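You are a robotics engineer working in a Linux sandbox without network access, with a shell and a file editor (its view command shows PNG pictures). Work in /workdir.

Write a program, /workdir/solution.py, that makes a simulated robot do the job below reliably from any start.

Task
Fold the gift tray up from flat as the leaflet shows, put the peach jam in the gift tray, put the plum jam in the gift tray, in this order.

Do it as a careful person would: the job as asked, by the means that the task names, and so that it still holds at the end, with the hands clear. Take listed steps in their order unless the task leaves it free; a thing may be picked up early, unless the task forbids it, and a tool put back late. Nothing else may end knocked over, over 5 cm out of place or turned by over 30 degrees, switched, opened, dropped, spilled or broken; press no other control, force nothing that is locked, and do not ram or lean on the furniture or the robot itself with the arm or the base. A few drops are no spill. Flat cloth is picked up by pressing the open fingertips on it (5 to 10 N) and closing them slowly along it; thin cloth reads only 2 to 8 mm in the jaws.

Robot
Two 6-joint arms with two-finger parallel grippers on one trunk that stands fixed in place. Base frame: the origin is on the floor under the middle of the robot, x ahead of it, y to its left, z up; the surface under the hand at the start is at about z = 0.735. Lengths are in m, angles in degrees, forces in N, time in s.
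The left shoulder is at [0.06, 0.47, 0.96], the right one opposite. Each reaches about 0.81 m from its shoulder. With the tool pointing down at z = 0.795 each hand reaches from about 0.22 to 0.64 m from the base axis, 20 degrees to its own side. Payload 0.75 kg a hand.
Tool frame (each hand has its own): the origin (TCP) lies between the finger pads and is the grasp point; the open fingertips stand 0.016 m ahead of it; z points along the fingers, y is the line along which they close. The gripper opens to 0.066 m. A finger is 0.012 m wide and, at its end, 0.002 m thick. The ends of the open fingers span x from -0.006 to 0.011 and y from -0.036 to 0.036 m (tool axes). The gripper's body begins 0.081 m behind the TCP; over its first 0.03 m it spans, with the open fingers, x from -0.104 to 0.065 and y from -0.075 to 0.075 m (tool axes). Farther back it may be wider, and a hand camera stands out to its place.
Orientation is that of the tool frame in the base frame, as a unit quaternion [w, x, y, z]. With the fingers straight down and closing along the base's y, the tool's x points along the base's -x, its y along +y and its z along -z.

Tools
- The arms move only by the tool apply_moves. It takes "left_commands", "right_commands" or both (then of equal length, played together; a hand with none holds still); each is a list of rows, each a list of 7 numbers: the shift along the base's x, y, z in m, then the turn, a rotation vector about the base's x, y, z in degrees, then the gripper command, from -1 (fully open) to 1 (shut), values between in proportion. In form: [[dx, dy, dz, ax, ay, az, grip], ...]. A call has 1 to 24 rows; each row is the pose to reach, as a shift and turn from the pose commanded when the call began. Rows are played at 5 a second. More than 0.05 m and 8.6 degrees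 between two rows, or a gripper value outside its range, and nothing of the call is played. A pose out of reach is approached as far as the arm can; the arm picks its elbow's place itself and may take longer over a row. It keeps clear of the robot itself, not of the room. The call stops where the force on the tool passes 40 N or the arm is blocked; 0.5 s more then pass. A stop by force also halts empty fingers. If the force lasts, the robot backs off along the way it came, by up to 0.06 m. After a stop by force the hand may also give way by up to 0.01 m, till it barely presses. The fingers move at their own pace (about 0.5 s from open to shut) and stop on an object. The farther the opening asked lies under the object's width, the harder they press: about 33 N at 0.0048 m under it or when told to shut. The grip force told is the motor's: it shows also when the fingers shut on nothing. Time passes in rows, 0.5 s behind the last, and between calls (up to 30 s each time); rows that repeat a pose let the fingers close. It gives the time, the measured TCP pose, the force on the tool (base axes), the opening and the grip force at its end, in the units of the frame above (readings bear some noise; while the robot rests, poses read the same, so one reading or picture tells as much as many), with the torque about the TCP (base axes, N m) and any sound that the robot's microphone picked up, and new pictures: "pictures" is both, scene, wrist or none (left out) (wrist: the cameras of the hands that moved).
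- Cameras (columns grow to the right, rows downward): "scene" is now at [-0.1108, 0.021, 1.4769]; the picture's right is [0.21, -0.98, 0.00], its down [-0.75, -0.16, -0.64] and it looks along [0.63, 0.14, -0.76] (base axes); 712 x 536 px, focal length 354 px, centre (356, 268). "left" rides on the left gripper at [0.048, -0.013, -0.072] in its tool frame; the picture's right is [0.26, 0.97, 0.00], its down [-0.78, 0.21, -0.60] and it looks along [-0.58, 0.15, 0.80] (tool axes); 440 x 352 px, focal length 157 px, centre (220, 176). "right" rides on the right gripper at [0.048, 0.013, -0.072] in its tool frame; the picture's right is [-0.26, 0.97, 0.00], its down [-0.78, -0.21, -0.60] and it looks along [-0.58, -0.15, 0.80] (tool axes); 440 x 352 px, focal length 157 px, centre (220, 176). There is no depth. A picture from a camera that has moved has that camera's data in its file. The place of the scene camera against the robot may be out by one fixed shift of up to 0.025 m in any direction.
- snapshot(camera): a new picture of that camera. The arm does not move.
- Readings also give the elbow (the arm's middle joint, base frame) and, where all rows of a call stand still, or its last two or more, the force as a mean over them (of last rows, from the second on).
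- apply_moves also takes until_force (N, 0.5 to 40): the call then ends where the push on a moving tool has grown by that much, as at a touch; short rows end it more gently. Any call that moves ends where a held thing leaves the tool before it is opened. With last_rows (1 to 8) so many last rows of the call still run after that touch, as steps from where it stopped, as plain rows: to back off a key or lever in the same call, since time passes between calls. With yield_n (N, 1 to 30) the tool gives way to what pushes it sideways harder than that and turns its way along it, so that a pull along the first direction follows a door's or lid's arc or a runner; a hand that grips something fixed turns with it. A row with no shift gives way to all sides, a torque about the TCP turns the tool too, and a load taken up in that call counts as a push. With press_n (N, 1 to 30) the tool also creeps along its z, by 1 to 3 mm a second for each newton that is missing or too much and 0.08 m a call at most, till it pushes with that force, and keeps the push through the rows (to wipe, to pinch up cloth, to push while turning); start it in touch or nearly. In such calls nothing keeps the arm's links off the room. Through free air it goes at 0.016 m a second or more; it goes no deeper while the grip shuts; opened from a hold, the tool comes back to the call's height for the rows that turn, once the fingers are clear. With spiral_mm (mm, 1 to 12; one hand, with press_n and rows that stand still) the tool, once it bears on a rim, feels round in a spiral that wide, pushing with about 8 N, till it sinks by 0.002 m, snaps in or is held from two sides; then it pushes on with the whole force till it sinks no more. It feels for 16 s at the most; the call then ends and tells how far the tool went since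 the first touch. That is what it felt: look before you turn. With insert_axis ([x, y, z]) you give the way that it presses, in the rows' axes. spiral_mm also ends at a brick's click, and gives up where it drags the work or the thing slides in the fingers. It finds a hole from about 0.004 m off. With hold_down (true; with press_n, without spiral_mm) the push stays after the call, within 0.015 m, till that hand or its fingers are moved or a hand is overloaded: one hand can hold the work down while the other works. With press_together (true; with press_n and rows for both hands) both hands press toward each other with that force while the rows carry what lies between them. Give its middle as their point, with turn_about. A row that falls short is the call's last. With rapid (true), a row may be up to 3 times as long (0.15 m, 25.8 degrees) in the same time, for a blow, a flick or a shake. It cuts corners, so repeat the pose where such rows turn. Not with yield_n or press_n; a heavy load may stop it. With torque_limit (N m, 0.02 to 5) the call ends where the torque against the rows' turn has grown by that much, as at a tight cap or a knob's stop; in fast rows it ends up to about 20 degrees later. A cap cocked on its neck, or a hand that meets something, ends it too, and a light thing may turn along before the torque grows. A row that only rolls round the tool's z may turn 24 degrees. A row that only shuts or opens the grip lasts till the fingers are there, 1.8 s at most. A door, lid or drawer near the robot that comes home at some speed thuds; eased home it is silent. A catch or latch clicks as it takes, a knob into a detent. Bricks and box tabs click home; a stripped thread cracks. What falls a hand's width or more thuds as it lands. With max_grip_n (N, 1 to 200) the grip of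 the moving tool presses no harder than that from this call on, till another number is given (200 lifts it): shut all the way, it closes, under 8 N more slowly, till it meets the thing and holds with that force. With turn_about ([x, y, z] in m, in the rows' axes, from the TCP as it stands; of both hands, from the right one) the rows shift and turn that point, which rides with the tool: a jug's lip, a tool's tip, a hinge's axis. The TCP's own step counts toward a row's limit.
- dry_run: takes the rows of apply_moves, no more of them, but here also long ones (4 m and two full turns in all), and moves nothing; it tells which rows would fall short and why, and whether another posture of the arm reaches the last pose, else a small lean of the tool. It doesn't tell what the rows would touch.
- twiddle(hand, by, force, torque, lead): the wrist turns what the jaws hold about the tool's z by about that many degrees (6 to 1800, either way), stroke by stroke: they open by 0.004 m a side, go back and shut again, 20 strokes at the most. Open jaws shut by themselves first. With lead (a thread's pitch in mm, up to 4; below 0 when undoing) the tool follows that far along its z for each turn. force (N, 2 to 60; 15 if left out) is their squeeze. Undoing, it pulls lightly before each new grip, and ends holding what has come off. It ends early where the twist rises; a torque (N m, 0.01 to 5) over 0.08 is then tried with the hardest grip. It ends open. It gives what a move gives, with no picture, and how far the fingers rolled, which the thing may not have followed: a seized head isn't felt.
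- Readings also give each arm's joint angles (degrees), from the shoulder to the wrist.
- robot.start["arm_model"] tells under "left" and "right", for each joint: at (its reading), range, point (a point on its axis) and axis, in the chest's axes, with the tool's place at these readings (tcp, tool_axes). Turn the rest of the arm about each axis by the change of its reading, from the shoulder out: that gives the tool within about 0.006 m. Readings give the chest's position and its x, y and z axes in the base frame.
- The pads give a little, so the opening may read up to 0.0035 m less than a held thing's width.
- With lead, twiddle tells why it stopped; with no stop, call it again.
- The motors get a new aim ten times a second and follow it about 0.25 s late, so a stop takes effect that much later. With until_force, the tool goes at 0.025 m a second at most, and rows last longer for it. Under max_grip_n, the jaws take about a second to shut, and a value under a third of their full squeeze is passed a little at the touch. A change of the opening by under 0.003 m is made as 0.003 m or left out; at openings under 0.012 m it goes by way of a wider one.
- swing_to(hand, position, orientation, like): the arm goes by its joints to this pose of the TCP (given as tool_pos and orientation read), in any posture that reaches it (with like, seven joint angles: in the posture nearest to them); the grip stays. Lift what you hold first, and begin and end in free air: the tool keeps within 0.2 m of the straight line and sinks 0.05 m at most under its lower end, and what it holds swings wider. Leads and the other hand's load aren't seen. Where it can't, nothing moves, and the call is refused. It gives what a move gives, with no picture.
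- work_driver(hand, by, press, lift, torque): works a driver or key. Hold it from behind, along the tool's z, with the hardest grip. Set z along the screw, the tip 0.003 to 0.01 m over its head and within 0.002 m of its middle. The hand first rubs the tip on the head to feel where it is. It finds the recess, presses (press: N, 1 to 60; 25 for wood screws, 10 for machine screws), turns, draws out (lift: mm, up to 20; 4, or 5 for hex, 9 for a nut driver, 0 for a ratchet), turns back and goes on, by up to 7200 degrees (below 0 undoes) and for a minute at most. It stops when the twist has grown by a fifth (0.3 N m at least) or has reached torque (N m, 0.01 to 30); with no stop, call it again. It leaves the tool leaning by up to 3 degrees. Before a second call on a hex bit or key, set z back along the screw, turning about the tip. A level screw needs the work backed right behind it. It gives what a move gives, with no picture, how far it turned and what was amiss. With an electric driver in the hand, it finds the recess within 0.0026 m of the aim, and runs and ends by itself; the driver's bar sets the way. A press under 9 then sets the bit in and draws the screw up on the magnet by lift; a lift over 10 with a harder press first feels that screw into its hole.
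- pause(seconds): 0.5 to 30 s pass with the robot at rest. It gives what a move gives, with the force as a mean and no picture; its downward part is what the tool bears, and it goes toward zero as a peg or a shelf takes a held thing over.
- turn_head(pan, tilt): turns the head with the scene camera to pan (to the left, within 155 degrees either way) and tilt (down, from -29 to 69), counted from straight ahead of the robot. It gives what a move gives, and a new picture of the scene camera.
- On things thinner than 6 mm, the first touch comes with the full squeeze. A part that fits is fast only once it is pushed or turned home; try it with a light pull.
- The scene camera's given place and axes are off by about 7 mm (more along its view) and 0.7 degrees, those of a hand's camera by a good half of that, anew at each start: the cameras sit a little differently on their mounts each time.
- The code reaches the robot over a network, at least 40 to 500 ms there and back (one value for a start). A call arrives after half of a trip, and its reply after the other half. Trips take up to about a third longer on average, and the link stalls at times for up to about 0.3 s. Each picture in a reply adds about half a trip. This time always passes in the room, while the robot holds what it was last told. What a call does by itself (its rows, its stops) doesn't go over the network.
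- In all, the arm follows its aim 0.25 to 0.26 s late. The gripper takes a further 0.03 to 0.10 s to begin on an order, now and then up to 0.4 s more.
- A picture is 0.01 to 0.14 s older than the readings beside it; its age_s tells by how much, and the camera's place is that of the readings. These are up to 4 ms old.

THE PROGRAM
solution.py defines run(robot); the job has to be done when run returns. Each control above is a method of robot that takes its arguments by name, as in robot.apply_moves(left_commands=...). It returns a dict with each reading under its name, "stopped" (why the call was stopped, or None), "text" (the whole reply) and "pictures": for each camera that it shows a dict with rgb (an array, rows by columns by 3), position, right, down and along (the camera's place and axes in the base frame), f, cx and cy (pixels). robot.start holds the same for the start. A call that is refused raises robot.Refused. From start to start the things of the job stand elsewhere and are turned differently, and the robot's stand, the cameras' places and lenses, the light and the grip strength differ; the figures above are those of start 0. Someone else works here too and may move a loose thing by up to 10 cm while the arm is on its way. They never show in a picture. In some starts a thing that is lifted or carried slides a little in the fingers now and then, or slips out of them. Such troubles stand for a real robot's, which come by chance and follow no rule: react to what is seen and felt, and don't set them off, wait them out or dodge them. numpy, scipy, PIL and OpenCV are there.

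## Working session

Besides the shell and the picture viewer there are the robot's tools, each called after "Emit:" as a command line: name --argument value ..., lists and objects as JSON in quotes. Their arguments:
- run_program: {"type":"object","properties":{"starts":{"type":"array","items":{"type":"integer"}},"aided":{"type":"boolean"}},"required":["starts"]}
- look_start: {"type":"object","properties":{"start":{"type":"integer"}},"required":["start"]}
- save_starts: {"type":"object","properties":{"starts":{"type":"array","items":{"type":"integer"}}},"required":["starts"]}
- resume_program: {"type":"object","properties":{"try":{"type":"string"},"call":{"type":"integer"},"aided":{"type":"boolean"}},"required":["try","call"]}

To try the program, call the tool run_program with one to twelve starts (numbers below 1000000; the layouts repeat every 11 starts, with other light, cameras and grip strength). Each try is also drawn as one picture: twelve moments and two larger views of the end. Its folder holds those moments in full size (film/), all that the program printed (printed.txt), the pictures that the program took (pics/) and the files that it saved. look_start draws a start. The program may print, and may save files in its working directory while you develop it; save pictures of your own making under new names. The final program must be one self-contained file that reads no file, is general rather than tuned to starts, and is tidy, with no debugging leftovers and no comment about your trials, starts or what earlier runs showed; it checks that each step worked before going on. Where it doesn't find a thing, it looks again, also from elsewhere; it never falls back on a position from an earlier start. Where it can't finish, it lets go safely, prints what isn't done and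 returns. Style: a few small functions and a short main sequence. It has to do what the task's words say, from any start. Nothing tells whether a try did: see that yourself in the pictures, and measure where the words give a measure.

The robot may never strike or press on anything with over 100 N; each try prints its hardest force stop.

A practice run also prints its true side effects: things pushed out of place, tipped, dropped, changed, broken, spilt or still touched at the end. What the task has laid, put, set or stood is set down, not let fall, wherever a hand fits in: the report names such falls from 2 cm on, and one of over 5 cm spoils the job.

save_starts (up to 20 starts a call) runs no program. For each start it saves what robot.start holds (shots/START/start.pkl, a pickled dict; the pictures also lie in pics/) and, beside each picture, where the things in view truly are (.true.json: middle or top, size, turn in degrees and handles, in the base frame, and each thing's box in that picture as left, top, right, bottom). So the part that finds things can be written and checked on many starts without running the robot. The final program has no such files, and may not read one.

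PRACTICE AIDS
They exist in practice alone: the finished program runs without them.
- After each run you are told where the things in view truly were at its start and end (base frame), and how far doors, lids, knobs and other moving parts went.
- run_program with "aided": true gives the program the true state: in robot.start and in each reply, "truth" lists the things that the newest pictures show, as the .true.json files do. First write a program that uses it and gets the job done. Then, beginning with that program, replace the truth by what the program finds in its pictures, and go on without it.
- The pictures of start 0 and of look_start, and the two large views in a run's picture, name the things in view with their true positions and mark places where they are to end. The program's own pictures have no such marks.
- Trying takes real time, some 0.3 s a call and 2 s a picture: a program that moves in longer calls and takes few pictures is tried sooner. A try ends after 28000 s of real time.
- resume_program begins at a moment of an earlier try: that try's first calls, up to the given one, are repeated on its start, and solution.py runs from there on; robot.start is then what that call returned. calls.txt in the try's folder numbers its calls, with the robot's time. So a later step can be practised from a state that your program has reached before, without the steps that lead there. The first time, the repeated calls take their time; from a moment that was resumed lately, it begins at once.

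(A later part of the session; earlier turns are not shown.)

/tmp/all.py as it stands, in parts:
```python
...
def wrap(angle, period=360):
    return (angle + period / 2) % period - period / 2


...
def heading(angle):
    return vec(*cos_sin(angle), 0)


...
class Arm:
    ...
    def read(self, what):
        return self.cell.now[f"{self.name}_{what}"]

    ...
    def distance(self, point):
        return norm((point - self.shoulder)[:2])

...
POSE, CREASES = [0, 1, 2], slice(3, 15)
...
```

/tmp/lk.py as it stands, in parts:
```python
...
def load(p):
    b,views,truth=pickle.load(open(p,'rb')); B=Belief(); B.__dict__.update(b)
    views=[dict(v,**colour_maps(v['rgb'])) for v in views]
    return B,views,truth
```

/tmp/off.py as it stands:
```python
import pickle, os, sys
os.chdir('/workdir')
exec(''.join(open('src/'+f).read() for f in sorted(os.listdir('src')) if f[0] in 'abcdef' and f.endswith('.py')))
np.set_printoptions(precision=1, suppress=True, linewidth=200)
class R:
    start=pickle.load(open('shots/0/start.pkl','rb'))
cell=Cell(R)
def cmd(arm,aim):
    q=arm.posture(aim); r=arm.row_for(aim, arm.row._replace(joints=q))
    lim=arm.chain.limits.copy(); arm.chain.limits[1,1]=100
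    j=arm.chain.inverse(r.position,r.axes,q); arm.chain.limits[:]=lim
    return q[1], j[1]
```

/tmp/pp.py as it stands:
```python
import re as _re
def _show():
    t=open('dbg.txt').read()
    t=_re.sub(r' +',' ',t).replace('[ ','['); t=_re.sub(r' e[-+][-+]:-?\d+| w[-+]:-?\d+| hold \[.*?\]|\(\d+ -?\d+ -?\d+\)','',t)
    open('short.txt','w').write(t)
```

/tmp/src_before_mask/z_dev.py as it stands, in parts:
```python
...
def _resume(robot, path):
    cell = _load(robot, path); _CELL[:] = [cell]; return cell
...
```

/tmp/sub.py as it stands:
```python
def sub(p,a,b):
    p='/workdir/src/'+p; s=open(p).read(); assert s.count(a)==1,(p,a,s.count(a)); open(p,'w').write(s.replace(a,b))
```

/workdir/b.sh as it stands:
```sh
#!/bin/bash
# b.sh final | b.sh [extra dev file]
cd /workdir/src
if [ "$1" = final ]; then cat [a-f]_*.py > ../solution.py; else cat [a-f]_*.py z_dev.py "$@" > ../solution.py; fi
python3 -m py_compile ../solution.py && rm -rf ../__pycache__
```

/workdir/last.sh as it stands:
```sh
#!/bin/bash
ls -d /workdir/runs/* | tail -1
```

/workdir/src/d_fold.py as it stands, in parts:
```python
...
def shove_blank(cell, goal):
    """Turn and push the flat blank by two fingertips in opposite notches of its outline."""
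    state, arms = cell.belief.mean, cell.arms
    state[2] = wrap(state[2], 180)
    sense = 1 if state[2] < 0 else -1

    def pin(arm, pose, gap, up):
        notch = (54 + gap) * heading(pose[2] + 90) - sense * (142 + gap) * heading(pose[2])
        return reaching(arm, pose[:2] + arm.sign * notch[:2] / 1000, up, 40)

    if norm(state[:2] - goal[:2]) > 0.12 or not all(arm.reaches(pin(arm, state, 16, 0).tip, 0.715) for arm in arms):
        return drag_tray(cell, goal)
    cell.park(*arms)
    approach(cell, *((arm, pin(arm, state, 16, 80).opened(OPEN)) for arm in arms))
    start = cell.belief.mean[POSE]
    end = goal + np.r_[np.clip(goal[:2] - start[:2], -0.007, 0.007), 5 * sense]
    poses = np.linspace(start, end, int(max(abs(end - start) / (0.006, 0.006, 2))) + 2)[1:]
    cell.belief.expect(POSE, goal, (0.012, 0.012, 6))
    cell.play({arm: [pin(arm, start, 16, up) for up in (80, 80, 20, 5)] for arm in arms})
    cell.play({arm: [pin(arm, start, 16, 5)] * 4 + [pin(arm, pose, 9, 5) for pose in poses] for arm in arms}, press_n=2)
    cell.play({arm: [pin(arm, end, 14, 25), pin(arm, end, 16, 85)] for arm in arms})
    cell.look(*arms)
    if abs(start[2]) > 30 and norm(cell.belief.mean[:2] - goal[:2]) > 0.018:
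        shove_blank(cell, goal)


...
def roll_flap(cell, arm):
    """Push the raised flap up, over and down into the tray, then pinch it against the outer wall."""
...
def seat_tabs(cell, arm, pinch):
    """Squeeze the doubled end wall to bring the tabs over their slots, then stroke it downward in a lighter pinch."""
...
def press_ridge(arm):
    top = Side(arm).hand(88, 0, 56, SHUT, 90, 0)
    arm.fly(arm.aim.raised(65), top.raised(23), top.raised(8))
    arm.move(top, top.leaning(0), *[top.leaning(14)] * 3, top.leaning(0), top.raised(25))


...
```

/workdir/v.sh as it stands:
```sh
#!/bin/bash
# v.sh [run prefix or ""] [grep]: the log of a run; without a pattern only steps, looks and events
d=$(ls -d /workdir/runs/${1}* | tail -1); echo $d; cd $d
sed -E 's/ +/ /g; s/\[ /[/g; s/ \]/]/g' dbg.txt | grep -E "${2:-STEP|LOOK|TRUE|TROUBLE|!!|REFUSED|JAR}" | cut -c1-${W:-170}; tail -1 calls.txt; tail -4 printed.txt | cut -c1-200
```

```bash
cd /workdir; ./v.sh 115_start388 "roll_flap \[-1[0-9][0-9] " | cut -c1-20 | head -5; cat > /tmp/x.py <<'E'

def run(robot):
    n = int(open('/tmp/n.txt').read()) if False else N0
    cell = _resume(robot, RUN + '/state%03d.pkl' % n); arm = getattr(cell, ARM); clicks = cell.clicks
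    try:
        roll_flap(cell, arm)
        for pinch in 6, 8, 5:
            if cell.clicks == clicks:
                seat_tabs(cell, arm, pinch)
        press_ridge(arm)
    finally: _show()
E
cat > x.sh <<'E'
#!/bin/bash
echo "RUN='/workdir/runs/$1'; N0=$2; ARM='$3'" > /tmp/cfg.py; /workdir/b.sh /tmp/pp.py /tmp/cfg.py ${4:-/tmp/x.py}
E
chmod +x x.sh; ./x.sh 115_start388 251 left
```

```text
/workdir/runs/115_st
 #213 l roll_flap [-
 #252 l roll_flap [-
 #290 l roll_flap [-
 #339 l roll_flap [-
```

Emit:
resume_program --try "runs/115_start388" --call 251 --aided true

```text
start 388: the program ran to its end; ended at 502 s after 10 calls; force stops 0; side effects: gift tray front is still touched; picture: runs/117_start388/film.png
truly, at the start (base frame, m): gift tray middle [0.482, -0.06, 0.736], turned -79.0 degrees; peach jam middle [0.546, 0.294, 0.782], turned 128.0 degrees; gift tray inside top [0.486, -0.059, 0.738], turned -79.0 degrees; plum jam middle [0.451, 0.239, 0.782], turned 108.0 degrees; gift tray front wall middle [0.401, -0.076, 0.736], turned to -0.0 degrees (shut 90.0, open 0.0); gift tray left front ear middle [0.38, 0.037, 0.736], turned to -0.0 degrees (shut 90.0, open 0.0); gift tray right front ear middle [0.424, -0.188, 0.736], turned to -0.0 degrees (shut 90.0, open 0.0); gift tray left outer wall middle [0.459, 0.058, 0.736], turned to 0.0 degrees (shut 90.0, open 0.0); gift tray right outer wall middle [0.505, -0.178, 0.736], turned to 0.0 degrees (shut 90.0, open 0.0); gift tray left wall top middle [0.453, 0.087, 0.736], turned to -0.0 degrees (shut 90.0, open 0.0); gift tray right wall top middle [0.511, -0.207, 0.736], turned to -0.0 degrees (shut 90.0, open 0.0); gift tray back wall middle [0.564, -0.044, 0.736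], turned to -0.0 degrees (shut 90.0, open 0.0); gift tray left inner wall middle [0.448, 0.116, 0.736], turned to -0.0 degrees (shut 90.0, open 0.0); gift tray right inner wall middle [0.517, -0.236, 0.736], turned to -0.0 degrees (shut 90.0, open 0.0); gift tray left back ear middle [0.54, 0.068, 0.736], turned to 0.0 degrees (shut 90.0, open 0.0); gift tray right back ear middle [0.584, -0.157, 0.736], turned to -0.0 degrees (shut 90.0, open 0.0)
truly, at the end (base frame, m): gift tray middle [0.351, -0.047, 0.736], turned -90.0 degrees; peach jam middle [0.546, 0.294, 0.782], turned 128.0 degrees; gift tray inside top [0.355, -0.047, 0.738], turned -90.0 degrees; plum jam middle [0.451, 0.239, 0.782], turned 108.0 degrees; gift tray left wall top middle [0.35, 0.043, 0.79], turned to 87.3 degrees (shut 90.0, open 0.0); gift tray front wall middle [0.294, -0.047, 0.763], turned to 90.4 degrees (shut 90.0, open 0.0); gift tray right front ear middle [0.319, -0.142, 0.762], turned to 78.3 degrees (shut 90.0, open 0.0); gift tray left inner wall middle [0.35, 0.039, 0.764], turned to 91.9 degrees (shut 90.0, open 0.0); gift tray left outer wall middle [0.35, 0.046, 0.763], turned to 89.5 degrees (shut 90.0, open 0.0); gift tray left front ear middle [0.319, 0.043, 0.762], turned to 89.5 degrees (shut 90.0, open 0.0); gift tray right back ear middle [0.383, -0.139, 0.762], turned to 84.2 degrees (shut 90.0, open 0.0); gift tray right outer wall middle [0.351, -0.167, 0.737], turned to 0.6 degrees (shut 90.0, open 0.0); gift tray back wall middle [0.408, -0.047, 0.763], turned to 89.1 degrees (shut 90.0, open 0.0); gift tray right wall top middle [0.351, -0.197, 0.737], turned to 0.1 degrees (shut 90.0, open 0.0); gift tray right inner wall middle [0.351, -0.226, 0.737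], turned to 0.0 degrees (shut 90.0, open 0.0); small jam board middle [0.499, 0.266, 0.741], turned 120.0 degrees
truly, parts that move: gift tray front wall turns from 90 (shut) to 0 (open) degrees: -0 at the start, -0 to 91.4 on the way, 90.4 at the end; gift tray left front ear turns from 90 (shut) to 0 (open) degrees: -0 at the start, -0 to 90 on the way, 89.5 at the end; gift tray right front ear turns from 90 (shut) to 0 (open) degrees: -0 at the start, -0 to 78.4 on the way, 78.3 at the end; gift tray left outer wall turns from 90 (shut) to 0 (open) degrees: 0 at the start, 0 to 90.4 on the way, 89.5 at the end; gift tray right outer wall turns from 90 (shut) to 0 (open) degrees: 0 at the start, 0 to 0.7 on the way, 0.6 at the end; gift tray left wall top turns from 90 (shut) to 0 (open) degrees: -0 at the start, -0 to 87.3 on the way, 87.3 at the end; gift tray right wall top turns from 90 (shut) to 0 (open) degrees: -0 at the start, -0 to 0.1 on the way, 0.1 at the end; gift tray back wall turns from 90 (shut) to 0 (open) degrees: -0 at the start, -0 to 89.3 on the way, 89.1 at the end
```

```bash
cd /workdir; cat $(./last.sh)/short.txt | cut -c1-120
```

```text
 #252 l roll_flap [-155 0 70] d [0 0 1] F6 w14.0 |  o-:51 t-:54 i-:65
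 #253 l roll_flap [-82 0 15] d [-2 -1 -5] F17 w37.4 |  o-:88 t-:69 i-:86
 #254 l roll_flap [-95 0 15] d [1 -2 -4] F24 w17.8 |  o-:90 t-:72 i-:109
 #255 l seat_tabs [-90 0 26] d [0 0 1] F18 w17.5 |  o-:90 t-:74 i-:105
 #256 l seat_tabs [-90 0 26] d [0 0 1] F5 w8.4 |  o-:90 t-:75 i-:106
 #257 l seat_tabs [-90 0 26] d [-1 -1 1] F8 w8.8 |  o-:90 t-:76 i-:104
 #258 !! heard: click, click
 #258 l seat_tabs [-90 0 12] d [0 1 7] F21 w9.1 |  o-:90 t-:80 i-:101
 #259 l seat_tabs [-90 0 12] d [-4 -2 -7] F5 w23.8 |  o-:90 t-:79 i-:100
 #260 l press_ridge [-88 0 64] d [-1 0 -2] F4 w0.0 |  o-:90 t-:79 i-:100
 #261 l press_ridge [-88 0 81] d [0 0 0] F7 w0.0 |  o-:90 t-:87 i-:92
```

```bash
cd /workdir; ./x.sh 115_start388 289 left
```

```text
(no output)
```

Emit:
resume_program --try "runs/115_start388" --call 289 --aided true

```text
start 388: the program crashed; ended at 572 s after 19 calls; force stops 2, the hardest at 40 N; side effects: gift tray is still touched; gift tray front is still touched; gift tray left inner is still touched; picture: runs/118_start388/film.png
truly, at the start (base frame, m): gift tray middle [0.482, -0.06, 0.736], turned -79.0 degrees; peach jam middle [0.546, 0.294, 0.782], turned 128.0 degrees; gift tray inside top [0.486, -0.059, 0.738], turned -79.0 degrees; plum jam middle [0.451, 0.239, 0.782], turned 108.0 degrees; gift tray front wall middle [0.401, -0.076, 0.736], turned to -0.0 degrees (shut 90.0, open 0.0); gift tray left front ear middle [0.38, 0.037, 0.736], turned to -0.0 degrees (shut 90.0, open 0.0); gift tray right front ear middle [0.424, -0.188, 0.736], turned to -0.0 degrees (shut 90.0, open 0.0); gift tray left outer wall middle [0.459, 0.058, 0.736], turned to 0.0 degrees (shut 90.0, open 0.0); gift tray right outer wall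 middle [0.505, -0.178, 0.736], turned to 0.0 degrees (shut 90.0, open 0.0); gift tray left wall top middle [0.453, 0.087, 0.736], turned to -0.0 degrees (shut 90.0, open 0.0); gift tray right wall top middle [0.511, -0.207, 0.736], turned to -0.0 degrees (shut 90.0, open 0.0); gift tray back wall middle [0.564, -0.044, 0.736], turned to -0.0 degrees (shut 90.0, open 0.0); gift tray left inner wall middle [0.448, 0.116, 0.736], turned to -0.0 degrees (shut 90.0, open 0.0); gift tray right inner wall middle [0.517, -0.236, 0.736], turned to -0.0 degrees (shut 90.0, open 0.0); gift tray left back ear middle [0.54, 0.068, 0.736], turned to 0.0 degrees (shut 90.0, open 0.0); gift tray right back ear middle [0.584, -0.157, 0.736], turned to -0.0 degrees (shut 90.0, open 0.0)
truly, at the end (base frame, m): gift tray middle [0.345, -0.028, 0.743], turned -87.0 degrees; peach jam middle [0.546, 0.294, 0.782], turned 128.0 degrees; gift tray inside top [0.349, -0.028, 0.745], turned -87.0 degrees; plum jam middle [0.451, 0.239, 0.782], turned 108.0 degrees; gift tray left outer wall middle [0.34, 0.062, 0.776], turned to 90.6 degrees (shut 90.0, open 0.0); gift tray left inner wall middle [0.341, 0.051, 0.783], turned to 133.9 degrees (shut 90.0, open 0.0); gift tray left front ear middle [0.309, 0.058, 0.774], turned to 90.2 degrees (shut 90.0, open 0.0); gift tray left wall top middle [0.341, 0.058, 0.805], turned to 28.3 degrees (shut 90.0, open 0.0); gift tray front wall middle [0.289, -0.033, 0.77], turned to 90.7 degrees (shut 90.0, open 0.0); gift tray right front ear middle [0.318, -0.126, 0.762], turned to 78.3 degrees (shut 90.0, open 0.0); gift tray back wall middle [0.401, -0.027, 0.77], turned to 89.8 degrees (shut 90.0, open 0.0); gift tray right back ear middle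 [0.381, -0.121, 0.762], turned to 84.2 degrees (shut 90.0, open 0.0); gift tray right outer wall middle [0.351, -0.148, 0.737], turned to 3.5 degrees (shut 90.0, open 0.0); gift tray right wall top middle [0.352, -0.178, 0.737], turned to 0.2 degrees (shut 90.0, open 0.0); gift tray right inner wall middle [0.354, -0.207, 0.737], turned to 0.1 degrees (shut 90.0, open 0.0); small jam board middle [0.499, 0.266, 0.741], turned 120.0 degrees
truly, parts that move: gift tray front wall turns from 90 (shut) to 0 (open) degrees: -0 at the start, -0 to 91.3 on the way, 90.7 at the end; gift tray left front ear turns from 90 (shut) to 0 (open) degrees: -0 at the start, -0 to 90.2 on the way, 90.2 at the end; gift tray right front ear turns from 90 (shut) to 0 (open) degrees: -0 at the start, -0 to 78.4 on the way, 78.3 at the end; gift tray left outer wall turns from 90 (shut) to 0 (open) degrees: 0 at the start, 0 to 90.7 on the way, 90.6 at the end; gift tray right outer wall turns from 90 (shut) to 0 (open) degrees: 0 at the start, 0 to 6.8 on the way, 3.5 at the end; gift tray left wall top turns from 90 (shut) to 0 (open) degrees: -0 at the start, -0 to 53.6 on the way, 28.3 at the end; gift tray right wall top turns from 90 (shut) to 0 (open) degrees: -0 at the start, -0 to 0.2 on the way, 0.2 at the end; gift tray back wall turns from 90 (shut) to 0 (open) degrees: -0 at the start, -0 to 92.4 on the way, 89.8 at the end
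Traceback (most recent call last):
  File "solution.py", line 1563, in run
    press_ridge(arm)
    ~~~~~~~~~~~^^^^^
  File "solution.py", line 1145, in press_ridge
    arm.fly(arm.aim.raised(65), top.raised(23), top.raised(8))
    ~~~~~~~^^^^^^^^^^^^^^^^^^^^^^^^^^^^^^^^^^^^^^^^^^^^^^^^^^^
  File "solution.py", line 238, in fly
    self.move(*aims, step=step, **options)
    ~~~~~~~~~^^^^^^^^^^^^^^^^^^^^^^^^^^^^^
  File "solution.py", line 234, in move
    self.cell.play({self: aims}, step, **options)
    ~~~~~~~~~~~~~~^^^^^^^^^^^^^^^^^^^^^^^^^^^^^^^
  File "solution.py", line 1500, in _play
    try: _play0(cell, aims, *a, **k)
         ~~~~~~^^^^^^^^^^^^^^^^^^^^^
  File "solution.py", line 719, in play
    self.take_stop(stop, harmless="left the tool" in stop and not carrying)
    ~~~~~~~~~~~~~~^^^^^^^^^^^^^^^^^^^^^^^^^^^^^^^^^^^^^^^^^^^^^^^^^^^^^^^^^
  File "solution.py", line 726, in take_stop
    raise Trouble(stop)
<run_path>.Trouble: stopped in row 5 (left hand): the force on the tool passed its limit at 40 N (the readings are from after the stop); the commanded pose is now the measured one
```

```bash
cd /workdir; cat $(./last.sh)/short.txt | cut -c1-120; ./v.sh 115_start388 "LOOK #(289|338|376)" | cut -c1-140
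```

```text
 #290 l roll_flap [-155 0 70] d [0 0 0] F6 w14.3 |  o-:50 t-:23 i-:68
 #291 l roll_flap [-82 0 15] d [-1 -2 -5] F15 w36.7 |  o-:88 t-:53 i-:101
 #292 l roll_flap [-95 0 15] d [7 -5 -3] F29 w22.4 |  o-:91 t-:26 i-:135
 #293 l seat_tabs [-90 0 26] d [1 -9 -17] F38 w19.9 |  o-:91 t-:28 i-:135
 #294 l seat_tabs [-90 0 26] d [0 -9 -17] F36 w19.6 |  o-:91 t-:28 i-:135
 #295 l seat_tabs [-90 0 26] d [0 -9 -16] F36 w19.9 |  o+:2 o-:91 t-:28 i-:134
 #296 l seat_tabs [-90 0 12] d [2 -8 -7] F6 w19.9 |  o-:91 t-:29 i-:134
 #297 l seat_tabs [-90 0 12] d [1 -7 -7] F14 w24.8 |  o-:91 t-:28 i-:134
 #298 l seat_tabs [-90 0 26] d [1 -8 -17] F35 w19.9 |  o-:91 t-:29 i-:134
 #299 l seat_tabs [-90 0 26] d [0 -9 -17] F34 w19.9 |  o+:2 o-:91 t-:29 i-:134
 #300 l seat_tabs [-90 0 26] d [0 -8 -16] F32 w20.3 |  o+:2 o-:91 t-:29 i-:134
 #301 l seat_tabs [-90 0 12] d [2 -7 -7] F11 w20.3 |  o-:90 t-:30 i-:133
 #302 l seat_tabs [-90 0 12] d [1 -6 -7] F8 w24.5 |  o-:91 t-:28 i-:134
 #303 l seat_tabs [-90 0 26] d [1 -8 -16] F36 w20.3 |  o+:2 o-:91 t-:29 i-:134
 #304 l seat_tabs [-90 0 26] d [0 -8 -16] F34 w20.3 |  o+:2 o-:91 t-:29 i-:134
 #305 l seat_tabs [-90 0 26] d [0 -8 -15] F30 w20.6 |  o+:2 o-:91 t-:29 i-:133
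 #306 l seat_tabs [-90 0 12] d [2 -7 -6] F5 w20.6 |  o-:90 t-:30 i-:133
 #307 l seat_tabs [-90 0 12] d [2 -6 -7] F6 w24.1 |  o-:91 t-:28 i-:134
 #308 !! stopped in row 5 (left hand): the force on the tool passed its limit at 40 N (the readings are from after the s
 #308 l press_ridge [-94 -10 17] d [0 0 0] F10 w25.2 |  o+:4 o-:91 t-:28 i-:134
/workdir/runs/115_start388
 LOOK #289 sl agr 0.96 0.98 (348 -37 -89) w+:89 w-:90 e++:84 e+-:81 e-+:81 e--:75 o-:51 t-:47 i-:45 [1. 0.6 3.6] [1.6 1.3 1.1]
 LOOK #338 sl agr 0.95 0.97 (348 -48 -89) w+:89 w-:89 e++:84 e+-:81 e-+:81 e--:75 o-:49 t-:55 i-:33 [1. 0.6 3.5] [1.6 1.4 0.8]
 LOOK #376 sl agr 0.96 0.98 (348 -42 -89) w+:90 w-:89 e++:84 e+-:81 e-+:81 e--:74 o-:51 t-:47 i-:46 [1. 0.7 3.5] [1.6 1.3 0.9]
751 1298.7 s apply_moves
  File "solution.py", line 1486, in _call
    if _N[0] > 750: raise RuntimeError('call cap')
                    ^^^^^^^^^^^^^^^^^^^^^^^^^^^^^^
RuntimeError: call cap
```

```bash
cd /workdir; ./v.sh 114_start379327 "JAR #3[78].*plum|JAR #39.*plum" | cut -c1-120|head -5; ./v.sh 105_start7758 "JAR.*plum|held thing.*|pack_jar \[" | tail -14 | cut -c1-120; grep -n -B1 -A1 "held thing" runs/107_start730163/printed.txt | head; ./b.sh
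```

```text
/workdir/runs/114_start379327
 JAR #373 plum scene [455 245 812] true [0.451, 0.239, 0.782] tilt 0
 JAR #375 plum scene [455 245 812] true [0.451, 0.239, 0.782] tilt 0
 JAR #378 plum left [455 235 806] true [0.451, 0.239, 0.782] tilt 0
 JAR #385 plum scene [459 241 812] true [0.455, 0.237, 0.782] tilt 0
 JAR #279 plum scene [453 246 812] true [0.451, 0.239, 0.782] tilt 0
 JAR #281 plum scene [453 245 812] true [0.451, 0.239, 0.782] tilt 0
 JAR #284 plum left [454 237 812] true [0.451, 0.239, 0.782] tilt 0
 #287 !! heard: thud stopped in row 11 (left hand): the held thing left the tool; the commanded pose is now the measured
 #287 l pack_jar [-115 32 133] d [0 0 0] F6 w0.0 | (352 -49 -91) w+:89 w-:90 e++:90 e+-:90 e-+:90 e--:90 o+:90 t+:88 i+:
TROUBLE #287 pack_jar stopped in row 11 (left hand): the held thing left the tool; the commanded pose is now the measure
 JAR #291 plum scene [417 125 812] true [0.424, 0.122, 0.77] tilt 0
 JAR #294 plum left [424 121 806] true [0.424, 0.122, 0.77] tilt 0
 #297 l pack_jar [-35 2 122] d [-3 -2 -6] F4 w50.5 | (352 -49 -91) w+:89 w-:90 e++:90 e+-:90 e-+:90 e--:90 o+:90 t+:88 i
 JAR #308 plum scene [352 -12 812] true [0.355, -0.012, 0.773] tilt 0
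309 631.9 s snapshot
Beginning anew: stopped in row 1 (left hand): the force on the tool passed its limit at 40 N (the readings are from afte
Beginning anew: stopped in row 11 (left hand): the held thing left the tool; the commanded pose is now the measured one
All done.
1:Beginning anew: stopped in row 6 (left hand): the held thing left the tool; the commanded pose is now the measured one
2-All done.
```

```bash
cd /workdir; python3 - <<'E'
exec(open('/tmp/sub.py').read())
sub('d_fold.py','''    if abs(start[2]) > 30 and norm(cell.belief.mean[:2] - goal[:2]) > 0.018:
        shove_blank(cell, goal)
''','''    if abs(start[2]) > 30 and cell.left.distance(cell.belief.mean[POSE]) > cell.left.distance(goal) + 0.012:
        shove_blank(cell, goal)    # a long turn can leave the blank too far out for the left hand to hold it down
''')
E
python3 - <<'E'
exec(open('/tmp/off.py').read())
import json,glob
for L in range(11):
    tr=json.load(open(glob.glob(f'shots/{L}/pics/*_scene.true.json')[0])); t={t['name']:t for t in (tr if isinstance(tr,list) else tr['things'])}['gift tray']
    y=wrap(t['yaw'],180); s=1 if y<0 else -1; n=(70*heading(y+90)-s*158*heading(y))[:2]/1000; c=np.array(t['centre'][:2])
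    print(L,[int(1000*norm(c+k*n)) for k in (1,-1)],end='; ')
E
./b.sh
```

```text
0 [449, 459]; 1 [466, 534]; 2 [507, 424]; 3 [531, 498]; 4 [492, 559]; 5 [471, 517]; 6 [448, 549]; 7 [300, 570]; 8 [507, 471]; 9 [510, 497]; 10 [437, 552]; 
```

Emit:
run_program --starts '[307,388,325,376]' --aided true

```text
start 307: the program ran to its end; ended at 603 s after 313 calls; force stops 0; side effects: none; picture: runs/119_start307/film.png
truly, at the start (base frame, m): gift tray middle [0.462, -0.069, 0.736], turned -54.0 degrees; peach jam middle [0.392, 0.224, 0.782], turned -37.0 degrees; gift tray inside top [0.465, -0.067, 0.738], turned -54.0 degrees; plum jam middle [0.469, 0.303, 0.782], turned -57.0 degrees; gift tray front wall middle [0.395, -0.118, 0.736], turned to -0.0 degrees (shut 90.0, open 0.0); gift tray left front ear middle [0.328, -0.024, 0.736], turned to -0.0 degrees (shut 90.0, open 0.0); gift tray left outer wall middle [0.391, 0.028, 0.736], turned to 0.0 degrees (shut 90.0, open 0.0); gift tray right front ear middle [0.463, -0.21, 0.736], turned to -0.0 degrees (shut 90.0, open 0.0); gift tray left wall top middle [0.374, 0.052, 0.736], turned to -0.0 degrees (shut 90.0, open 0.0); gift tray left inner wall middle [0.357, 0.076, 0.736], turned to -0.0 degrees (shut 90.0, open 0.0); gift tray right outer wall middle [0.532, -0.166, 0.736], turned to 0.0 degrees (shut 90.0, open 0.0); gift tray back wall middle [0.529, -0.02, 0.736], turned to -0.0 degrees (shut 90.0, open 0.0); gift tray right wall top middle [0.55, -0.19, 0.736], turned to -0.0 degrees (shut 90.0, open 0.0); gift tray left back ear middle [0.461, 0.072, 0.736], turned to 0.0 degrees (shut 90.0, open 0.0); small jam board middle [0.431, 0.263, 0.741], turned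 -45.0 degrees; gift tray right inner wall middle [0.567, -0.214, 0.736], turned to -0.0 degrees (shut 90.0, open 0.0)
truly, at the end (base frame, m): gift tray middle [0.348, -0.045, 0.736], turned -90.0 degrees; peach jam middle [0.347, -0.079, 0.773], turned -63.0 degrees; gift tray inside top [0.352, -0.045, 0.738], turned -90.0 degrees; plum jam middle [0.347, -0.002, 0.773], turned -93.0 degrees; small jam board middle [0.431, 0.263, 0.741], turned -45.0 degrees; gift tray right wall top middle [0.348, -0.135, 0.79], turned to 88.1 degrees (shut 90.0, open 0.0); gift tray right outer wall middle [0.348, -0.139, 0.763], turned to 89.5 degrees (shut 90.0, open 0.0); gift tray right inner wall middle [0.348, -0.131, 0.764], turned to 91.1 degrees (shut 90.0, open 0.0); gift tray right front ear middle [0.316, -0.135, 0.762], turned to 89.5 degrees (shut 90.0, open 0.0); gift tray left wall top middle [0.348, 0.045, 0.79], turned to 87.3 degrees (shut 90.0, open 0.0); gift tray left outer wall middle [0.348, 0.048, 0.763], turned to 89.5 degrees (shut 90.0, open 0.0); gift tray back wall middle [0.405, -0.045, 0.763], turned to 89.4 degrees (shut 90.0, open 0.0); gift tray left inner wall middle [0.348, 0.041, 0.764], turned to 91.9 degrees (shut 90.0, open 0.0)
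truly, parts that move: gift tray front wall turns from 90 (shut) to 0 (open) degrees: -0 at the start, -0 to 157.3 on the way, 89.9 at the end; gift tray left front ear turns from 90 (shut) to 0 (open) degrees: -0 at the start, -66.8 to 137.2 on the way, 89.5 at the end; gift tray left outer wall turns from 90 (shut) to 0 (open) degrees: 0 at the start, 0 to 90.5 on the way, 89.5 at the end; gift tray right front ear turns from 90 (shut) to 0 (open) degrees: -0 at the start, -66.8 to 137 on the way, 89.5 at the end; gift tray left wall top turns from 90 (shut) to 0 (open) degrees: -0 at the start, -0.1 to 99.1 on the way, 87.3 at the end; gift tray left inner wall turns from 90 (shut) to 0 (open) degrees: -0 at the start, -0 to 109.1 on the way, 91.9 at the end; gift tray right outer wall turns from 90 (shut) to 0 (open) degrees: 0 at the start, -0.1 to 90.5 on the way, 89.5 at the end; gift tray back wall turns from 90 (shut) to 0 (open) degrees: -0 at the start, -0 to 158.8 on the way, 89.4 at the end
All done.

start 388: the program ran to its end; ended at 592 s after 305 calls; force stops 0; side effects: none; picture: runs/119_start388/film.png
truly, at the start (base frame, m): gift tray middle [0.482, -0.06, 0.736], turned -79.0 degrees; peach jam middle [0.546, 0.294, 0.782], turned 128.0 degrees; gift tray inside top [0.486, -0.059, 0.738], turned -79.0 degrees; plum jam middle [0.451, 0.239, 0.782], turned 108.0 degrees; gift tray front wall middle [0.401, -0.076, 0.736], turned to -0.0 degrees (shut 90.0, open 0.0); gift tray left front ear middle [0.38, 0.037, 0.736], turned to -0.0 degrees (shut 90.0, open 0.0); gift tray right front ear middle [0.424, -0.188, 0.736], turned to -0.0 degrees (shut 90.0, open 0.0); gift tray left outer wall middle [0.459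, 0.058, 0.736], turned to 0.0 degrees (shut 90.0, open 0.0); gift tray right outer wall middle [0.505, -0.178, 0.736], turned to 0.0 degrees (shut 90.0, open 0.0); gift tray left wall top middle [0.453, 0.087, 0.736], turned to -0.0 degrees (shut 90.0, open 0.0); gift tray right wall top middle [0.511, -0.207, 0.736], turned to -0.0 degrees (shut 90.0, open 0.0); gift tray back wall middle [0.564, -0.044, 0.736], turned to -0.0 degrees (shut 90.0, open 0.0); gift tray left inner wall middle [0.448, 0.116, 0.736], turned to -0.0 degrees (shut 90.0, open 0.0); gift tray right inner wall middle [0.517, -0.236, 0.736], turned to -0.0 degrees (shut 90.0, open 0.0); gift tray left back ear middle [0.54, 0.068, 0.736], turned to 0.0 degrees (shut 90.0, open 0.0); gift tray right back ear middle [0.584, -0.157, 0.736], turned to -0.0 degrees (shut 90.0, open 0.0)
truly, at the end (base frame, m): gift tray middle [0.351, -0.048, 0.736], turned -90.0 degrees; peach jam middle [0.353, -0.086, 0.773], turned 86.0 degrees; gift tray inside top [0.355, -0.048, 0.738], turned -90.0 degrees; plum jam middle [0.35, -0.008, 0.773], turned 80.0 degrees; small jam board middle [0.499, 0.266, 0.741], turned 120.0 degrees; gift tray right wall top middle [0.352, -0.138, 0.789], turned to 88.9 degrees (shut 90.0, open 0.0); gift tray right outer wall middle [0.352, -0.142, 0.763], turned to 89.5 degrees (shut 90.0, open 0.0); gift tray right inner wall middle [0.352, -0.135, 0.764], turned to 90.3 degrees (shut 90.0, open 0.0); gift tray right front ear middle [0.32, -0.138, 0.762], turned to 89.5 degrees (shut 90.0, open 0.0); gift tray left wall top middle [0.351, 0.042, 0.789], turned to 88.9 degrees (shut 90.0, open 0.0); gift tray left outer wall middle [0.351, 0.045, 0.763], turned to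 89.5 degrees (shut 90.0, open 0.0); gift tray back wall middle [0.408, -0.048, 0.763], turned to 89.4 degrees (shut 90.0, open 0.0); gift tray front wall middle [0.295, -0.049, 0.763], turned to 90.0 degrees (shut 90.0, open 0.0)
truly, parts that move: gift tray front wall turns from 90 (shut) to 0 (open) degrees: -0 at the start, -0 to 157.3 on the way, 90 at the end; gift tray left front ear turns from 90 (shut) to 0 (open) degrees: -0 at the start, -66.8 to 137 on the way, 89.5 at the end; gift tray right front ear turns from 90 (shut) to 0 (open) degrees: -0 at the start, -66.8 to 136.4 on the way, 89.5 at the end; gift tray left outer wall turns from 90 (shut) to 0 (open) degrees: 0 at the start, 0 to 90.5 on the way, 89.5 at the end; gift tray right outer wall turns from 90 (shut) to 0 (open) degrees: 0 at the start, 0 to 90.5 on the way, 89.5 at the end; gift tray left wall top turns from 90 (shut) to 0 (open) degrees: -0 at the start, -0.1 to 99.4 on the way, 88.9 at the end; gift tray right wall top turns from 90 (shut) to 0 (open) degrees: -0 at the start, -0 to 99.3 on the way, 88.9 at the end; gift tray back wall turns from 90 (shut) to 0 (open) degrees: -0 at the start, -0 to 159.1 on the way, 89.4 at the end
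All done.

start 325: the program ran to its end; ended at 716 s after 313 calls; force stops 0; side effects: none; picture: runs/119_start325/film.png
truly, at the start (base frame, m): gift tray middle [0.468, -0.049, 0.736], turned 126.0 degrees; peach jam middle [0.601, 0.229, 0.782], turned 91.0 degrees; gift tray inside top [0.465, -0.052, 0.738], turned 126.0 degrees; plum jam middle [0.492, 0.242, 0.782], turned 71.0 degrees; gift tray back wall middle [0.401, -0.099, 0.736], turned to -0.0 degrees (shut 90.0, open 0.0); gift tray right back ear middle [0.334, -0.006, 0.736], turned to -0.0 degrees (shut 90.0, open 0.0); gift tray left back ear middle [0.47, -0.19, 0.736], turned to 0.0 degrees (shut 90.0, open 0.0); gift tray right outer wall middle [0.397, 0.047, 0.736], turned to 0.0 degrees (shut 90.0, open 0.0); gift tray right wall top middle [0.379, 0.071, 0.736], turned to -0.0 degrees (shut 90.0, open 0.0); gift tray right inner wall middle [0.362, 0.095, 0.736], turned to -0.0 degrees (shut 90.0, open 0.0); gift tray left outer wall middle [0.539, -0.146, 0.736], turned to 0.0 degrees (shut 90.0, open 0.0); gift tray front wall middle [0.535, 0.0, 0.736], turned to -0.0 degrees (shut 90.0, open 0.0); gift tray left wall top middle [0.557, -0.17, 0.736], turned to -0.0 degrees (shut 90.0, open 0.0); gift tray right front ear middle [0.466, 0.091, 0.736], turned to -0.0 degrees (shut 90.0, open 0.0); gift tray left inner wall middle [0.574, -0.194, 0.736], turned to -0.0 degrees (shut 90.0, open 0.0); gift tray left front ear middle [0.602, -0.093, 0.736], turned to -0.0 degrees (shut 90.0, open 0.0)
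truly, at the end (base frame, m): gift tray middle [0.348, -0.053, 0.736], turned 90.0 degrees; peach jam middle [0.35, -0.095, 0.773], turned 52.0 degrees; gift tray inside top [0.344, -0.053, 0.738], turned 90.0 degrees; plum jam middle [0.349, -0.016, 0.773], turned 39.0 degrees; gift tray left wall top middle [0.348, -0.143, 0.79], turned to 86.8 degrees (shut 90.0, open 0.0); small jam board middle [0.546, 0.236, 0.741], turned 83.0 degrees; gift tray left outer wall middle [0.348, -0.147, 0.763], turned to 89.5 degrees (shut 90.0, open 0.0); gift tray left inner wall middle [0.348, -0.14, 0.764], turned to 92.4 degrees (shut 90.0, open 0.0); gift tray left back ear middle [0.316, -0.143, 0.762], turned to 89.5 degrees (shut 90.0, open 0.0); gift tray right wall top middle [0.349, 0.037, 0.79], turned to 87.7 degrees (shut 90.0, open 0.0); gift tray right outer wall middle [0.349, 0.04, 0.763], turned to 89.5 degrees (shut 90.0, open 0.0); gift tray front wall middle [0.405, -0.054, 0.763], turned to 89.4 degrees (shut 90.0, open 0.0); gift tray right inner wall middle [0.349, 0.033, 0.764], turned to 91.5 degrees (shut 90.0, open 0.0); gift tray back wall middle [0.292, -0.053, 0.763], turned to 90.0 degrees (shut 90.0, open 0.0)
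truly, parts that move: gift tray back wall turns from 90 (shut) to 0 (open) degrees: -0 at the start, -0 to 158 on the way, 90 at the end; gift tray right back ear turns from 90 (shut) to 0 (open) degrees: -0 at the start, -69.1 to 140.8 on the way, 89.5 at the end; gift tray left back ear turns from 90 (shut) to 0 (open) degrees: 0 at the start, -69.1 to 135.7 on the way, 89.5 at the end; gift tray right outer wall turns from 90 (shut) to 0 (open) degrees: 0 at the start, 0 to 90.5 on the way, 89.5 at the end; gift tray right wall top turns from 90 (shut) to 0 (open) degrees: -0 at the start, -0.1 to 99.3 on the way, 87.7 at the end; gift tray right inner wall turns from 90 (shut) to 0 (open) degrees: -0 at the start, -0 to 109.8 on the way, 91.5 at the end; gift tray left outer wall turns from 90 (shut) to 0 (open) degrees: 0 at the start, 0 to 90.5 on the way, 89.5 at the end; gift tray front wall turns from 90 (shut) to 0 (open) degrees: -0 at the start, -0 to 158 on the way, 89.4 at the end
All done.

start 376: the program ran to its end; ended at 634 s after 328 calls; force stops 1, the hardest at 40 N; side effects: none; picture: runs/119_start376/film.png
truly, at the start (base frame, m): gift tray middle [0.418, -0.121, 0.736], turned 35.0 degrees; peach jam middle [0.396, 0.23, 0.782], turned -37.0 degrees; gift tray inside top [0.416, -0.118, 0.738], turned 35.0 degrees; plum jam middle [0.475, 0.308, 0.782], turned -57.0 degrees; gift tray left back ear middle [0.278, -0.12, 0.736], turned to 0.0 degrees (shut 90.0, open 0.0); gift tray back wall middle [0.37, -0.053, 0.736], turned to -0.0 degrees (shut 90.0, open 0.0); gift tray left outer wall middle [0.32, -0.19, 0.736], turned to 0.0 degrees (shut 90.0, open 0.0); gift tray left wall top middle [0.296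, -0.207, 0.736], turned to -0.0 degrees (shut 90.0, open 0.0); gift tray left inner wall middle [0.272, -0.224, 0.736], turned to -0.0 degrees (shut 90.0, open 0.0); small jam board middle [0.436, 0.269, 0.741], turned -45.0 degrees; gift tray left front ear middle [0.372, -0.254, 0.736], turned to -0.0 degrees (shut 90.0, open 0.0); gift tray front wall middle [0.466, -0.189, 0.736], turned to -0.0 degrees (shut 90.0, open 0.0); gift tray right back ear middle [0.465, 0.012, 0.736], turned to -0.0 degrees (shut 90.0, open 0.0); gift tray right outer wall middle [0.516, -0.051, 0.736], turned to 0.0 degrees (shut 90.0, open 0.0); gift tray right wall top middle [0.541, -0.034, 0.736], turned to -0.0 degrees (shut 90.0, open 0.0); gift tray right front ear middle [0.559, -0.121, 0.736], turned to -0.0 degrees (shut 90.0, open 0.0)
truly, at the end (base frame, m): gift tray middle [0.35, -0.048, 0.736], turned -89.0 degrees; peach jam middle [0.35, -0.088, 0.773], turned -65.0 degrees; gift tray inside top [0.354, -0.048, 0.738], turned -89.0 degrees; plum jam middle [0.35, -0.012, 0.773], turned -95.0 degrees; small jam board middle [0.436, 0.269, 0.741], turned -45.0 degrees; gift tray right wall top middle [0.351, -0.139, 0.79], turned to 87.1 degrees (shut 90.0, open 0.0); gift tray right outer wall middle [0.351, -0.142, 0.763], turned to 89.5 degrees (shut 90.0, open 0.0); gift tray right inner wall middle [0.351, -0.135, 0.764], turned to 92.1 degrees (shut 90.0, open 0.0); gift tray right front ear middle [0.32, -0.139, 0.762], turned to 89.5 degrees (shut 90.0, open 0.0); gift tray left wall top middle [0.35, 0.042, 0.79], turned to 83.2 degrees (shut 90.0, open 0.0); gift tray left outer wall middle [0.35, 0.045, 0.763], turned to 89.5 degrees (shut 90.0, open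 0.0); gift tray left inner wall middle [0.35, 0.038, 0.764], turned to 96.0 degrees (shut 90.0, open 0.0); gift tray back wall middle [0.407, -0.048, 0.763], turned to 89.4 degrees (shut 90.0, open 0.0); gift tray front wall middle [0.294, -0.049, 0.763], turned to 90.1 degrees (shut 90.0, open 0.0)
truly, parts that move: gift tray left back ear turns from 90 (shut) to 0 (open) degrees: 0 at the start, -70 to 145.2 on the way, 89.5 at the end; gift tray back wall turns from 90 (shut) to 0 (open) degrees: -0 at the start, -0 to 158.3 on the way, 89.4 at the end; gift tray left outer wall turns from 90 (shut) to 0 (open) degrees: 0 at the start, 0 to 90.5 on the way, 89.5 at the end; gift tray left wall top turns from 90 (shut) to 0 (open) degrees: -0 at the start, -0 to 98.4 on the way, 83.2 at the end; gift tray left inner wall turns from 90 (shut) to 0 (open) degrees: -0 at the start, -0 to 110 on the way, 96 at the end; gift tray left front ear turns from 90 (shut) to 0 (open) degrees: -0 at the start, -64.4 to 139.3 on the way, 89.5 at the end; gift tray front wall turns from 90 (shut) to 0 (open) degrees: -0 at the start, -0 to 156.6 on the way, 90.1 at the end; gift tray right back ear turns from 90 (shut) to 0 (open) degrees: -0 at the start, -70 to 148.4 on the way, 89.5 at the end
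Beginning anew: stopped in row 4 (left hand): the force on the tool passed its limit at 40 N (the readings are from after the stop); the commanded pose is now the measured one
All done.
```

```bash
cd /workdir; ls; wc -l src/*.py; cat b.sh; ls runs | tail -20
```

```text
b.sh
d.sh
dev
k.sh
last.sh
mont.py
pics
runs
shots
solution.py
src
start0
sum.sh
tr.sh
v.sh
x.sh
  267 src/a_arm.py
  402 src/b_tray.py
  126 src/c_cell.py
  432 src/d_fold.py
  191 src/e_jar.py
   34 src/f_main.py
   95 src/z_dev.py
 1547 total
#!/bin/bash
# b.sh final | b.sh [extra dev file]
cd /workdir/src
if [ "$1" = final ]; then cat [a-f]_*.py > ../solution.py; else cat [a-f]_*.py z_dev.py "$@" > ../solution.py; fi
python3 -m py_compile ../solution.py && rm -rf ../__pycache__
114_start342
114_start348
114_start372
114_start379327
114_start941233
115_start307
115_start310
115_start314
115_start342
115_start346
115_start353
115_start379327
115_start388
116_start388
117_start388
118_start388
119_start307
119_start325
119_start376
119_start388
```

```bash
cd /workdir; cat tr.sh; ./tr.sh 119_start376 | head -80
```

```text
#!/bin/bash
# tr.sh run [lines before] [max]: what led up to each trouble
W=400 /workdir/v.sh $1 "." | sed -E 's/ \[[-0-9. ]+\] \[[-0-9. ]+\]$//; s/ \(the readings.*//; s/: the force on the tool passed its limit at//; s/ e\+\+:.*e--:[-0-9]+//' | grep -v -E "^ TRUE|TROUBLE #[0-9]+ fold_tray" | grep -B${2:-4} -m${3:-4} TROUBLE | cut -c1-140
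 #45 l brace [-16 7 5] d [1 0 0] F21 w0.0 hold [-9 -7 11] | (424 -42 0) 
 #46 r pry_wall [-15 -87 8] d [-2 -7 -5] F15 w31.7 hold [5 1 21] | (424 -42 0) 
 #47 !! stopped in row 4 (left hand) 40 N
 #47 r pry_wall [-16 -96 3] d [0 0 0] F6 w23.2 | (423 -39 0) 
TROUBLE #47 fold_wall stopped in row 4 (left hand) 40 N
```

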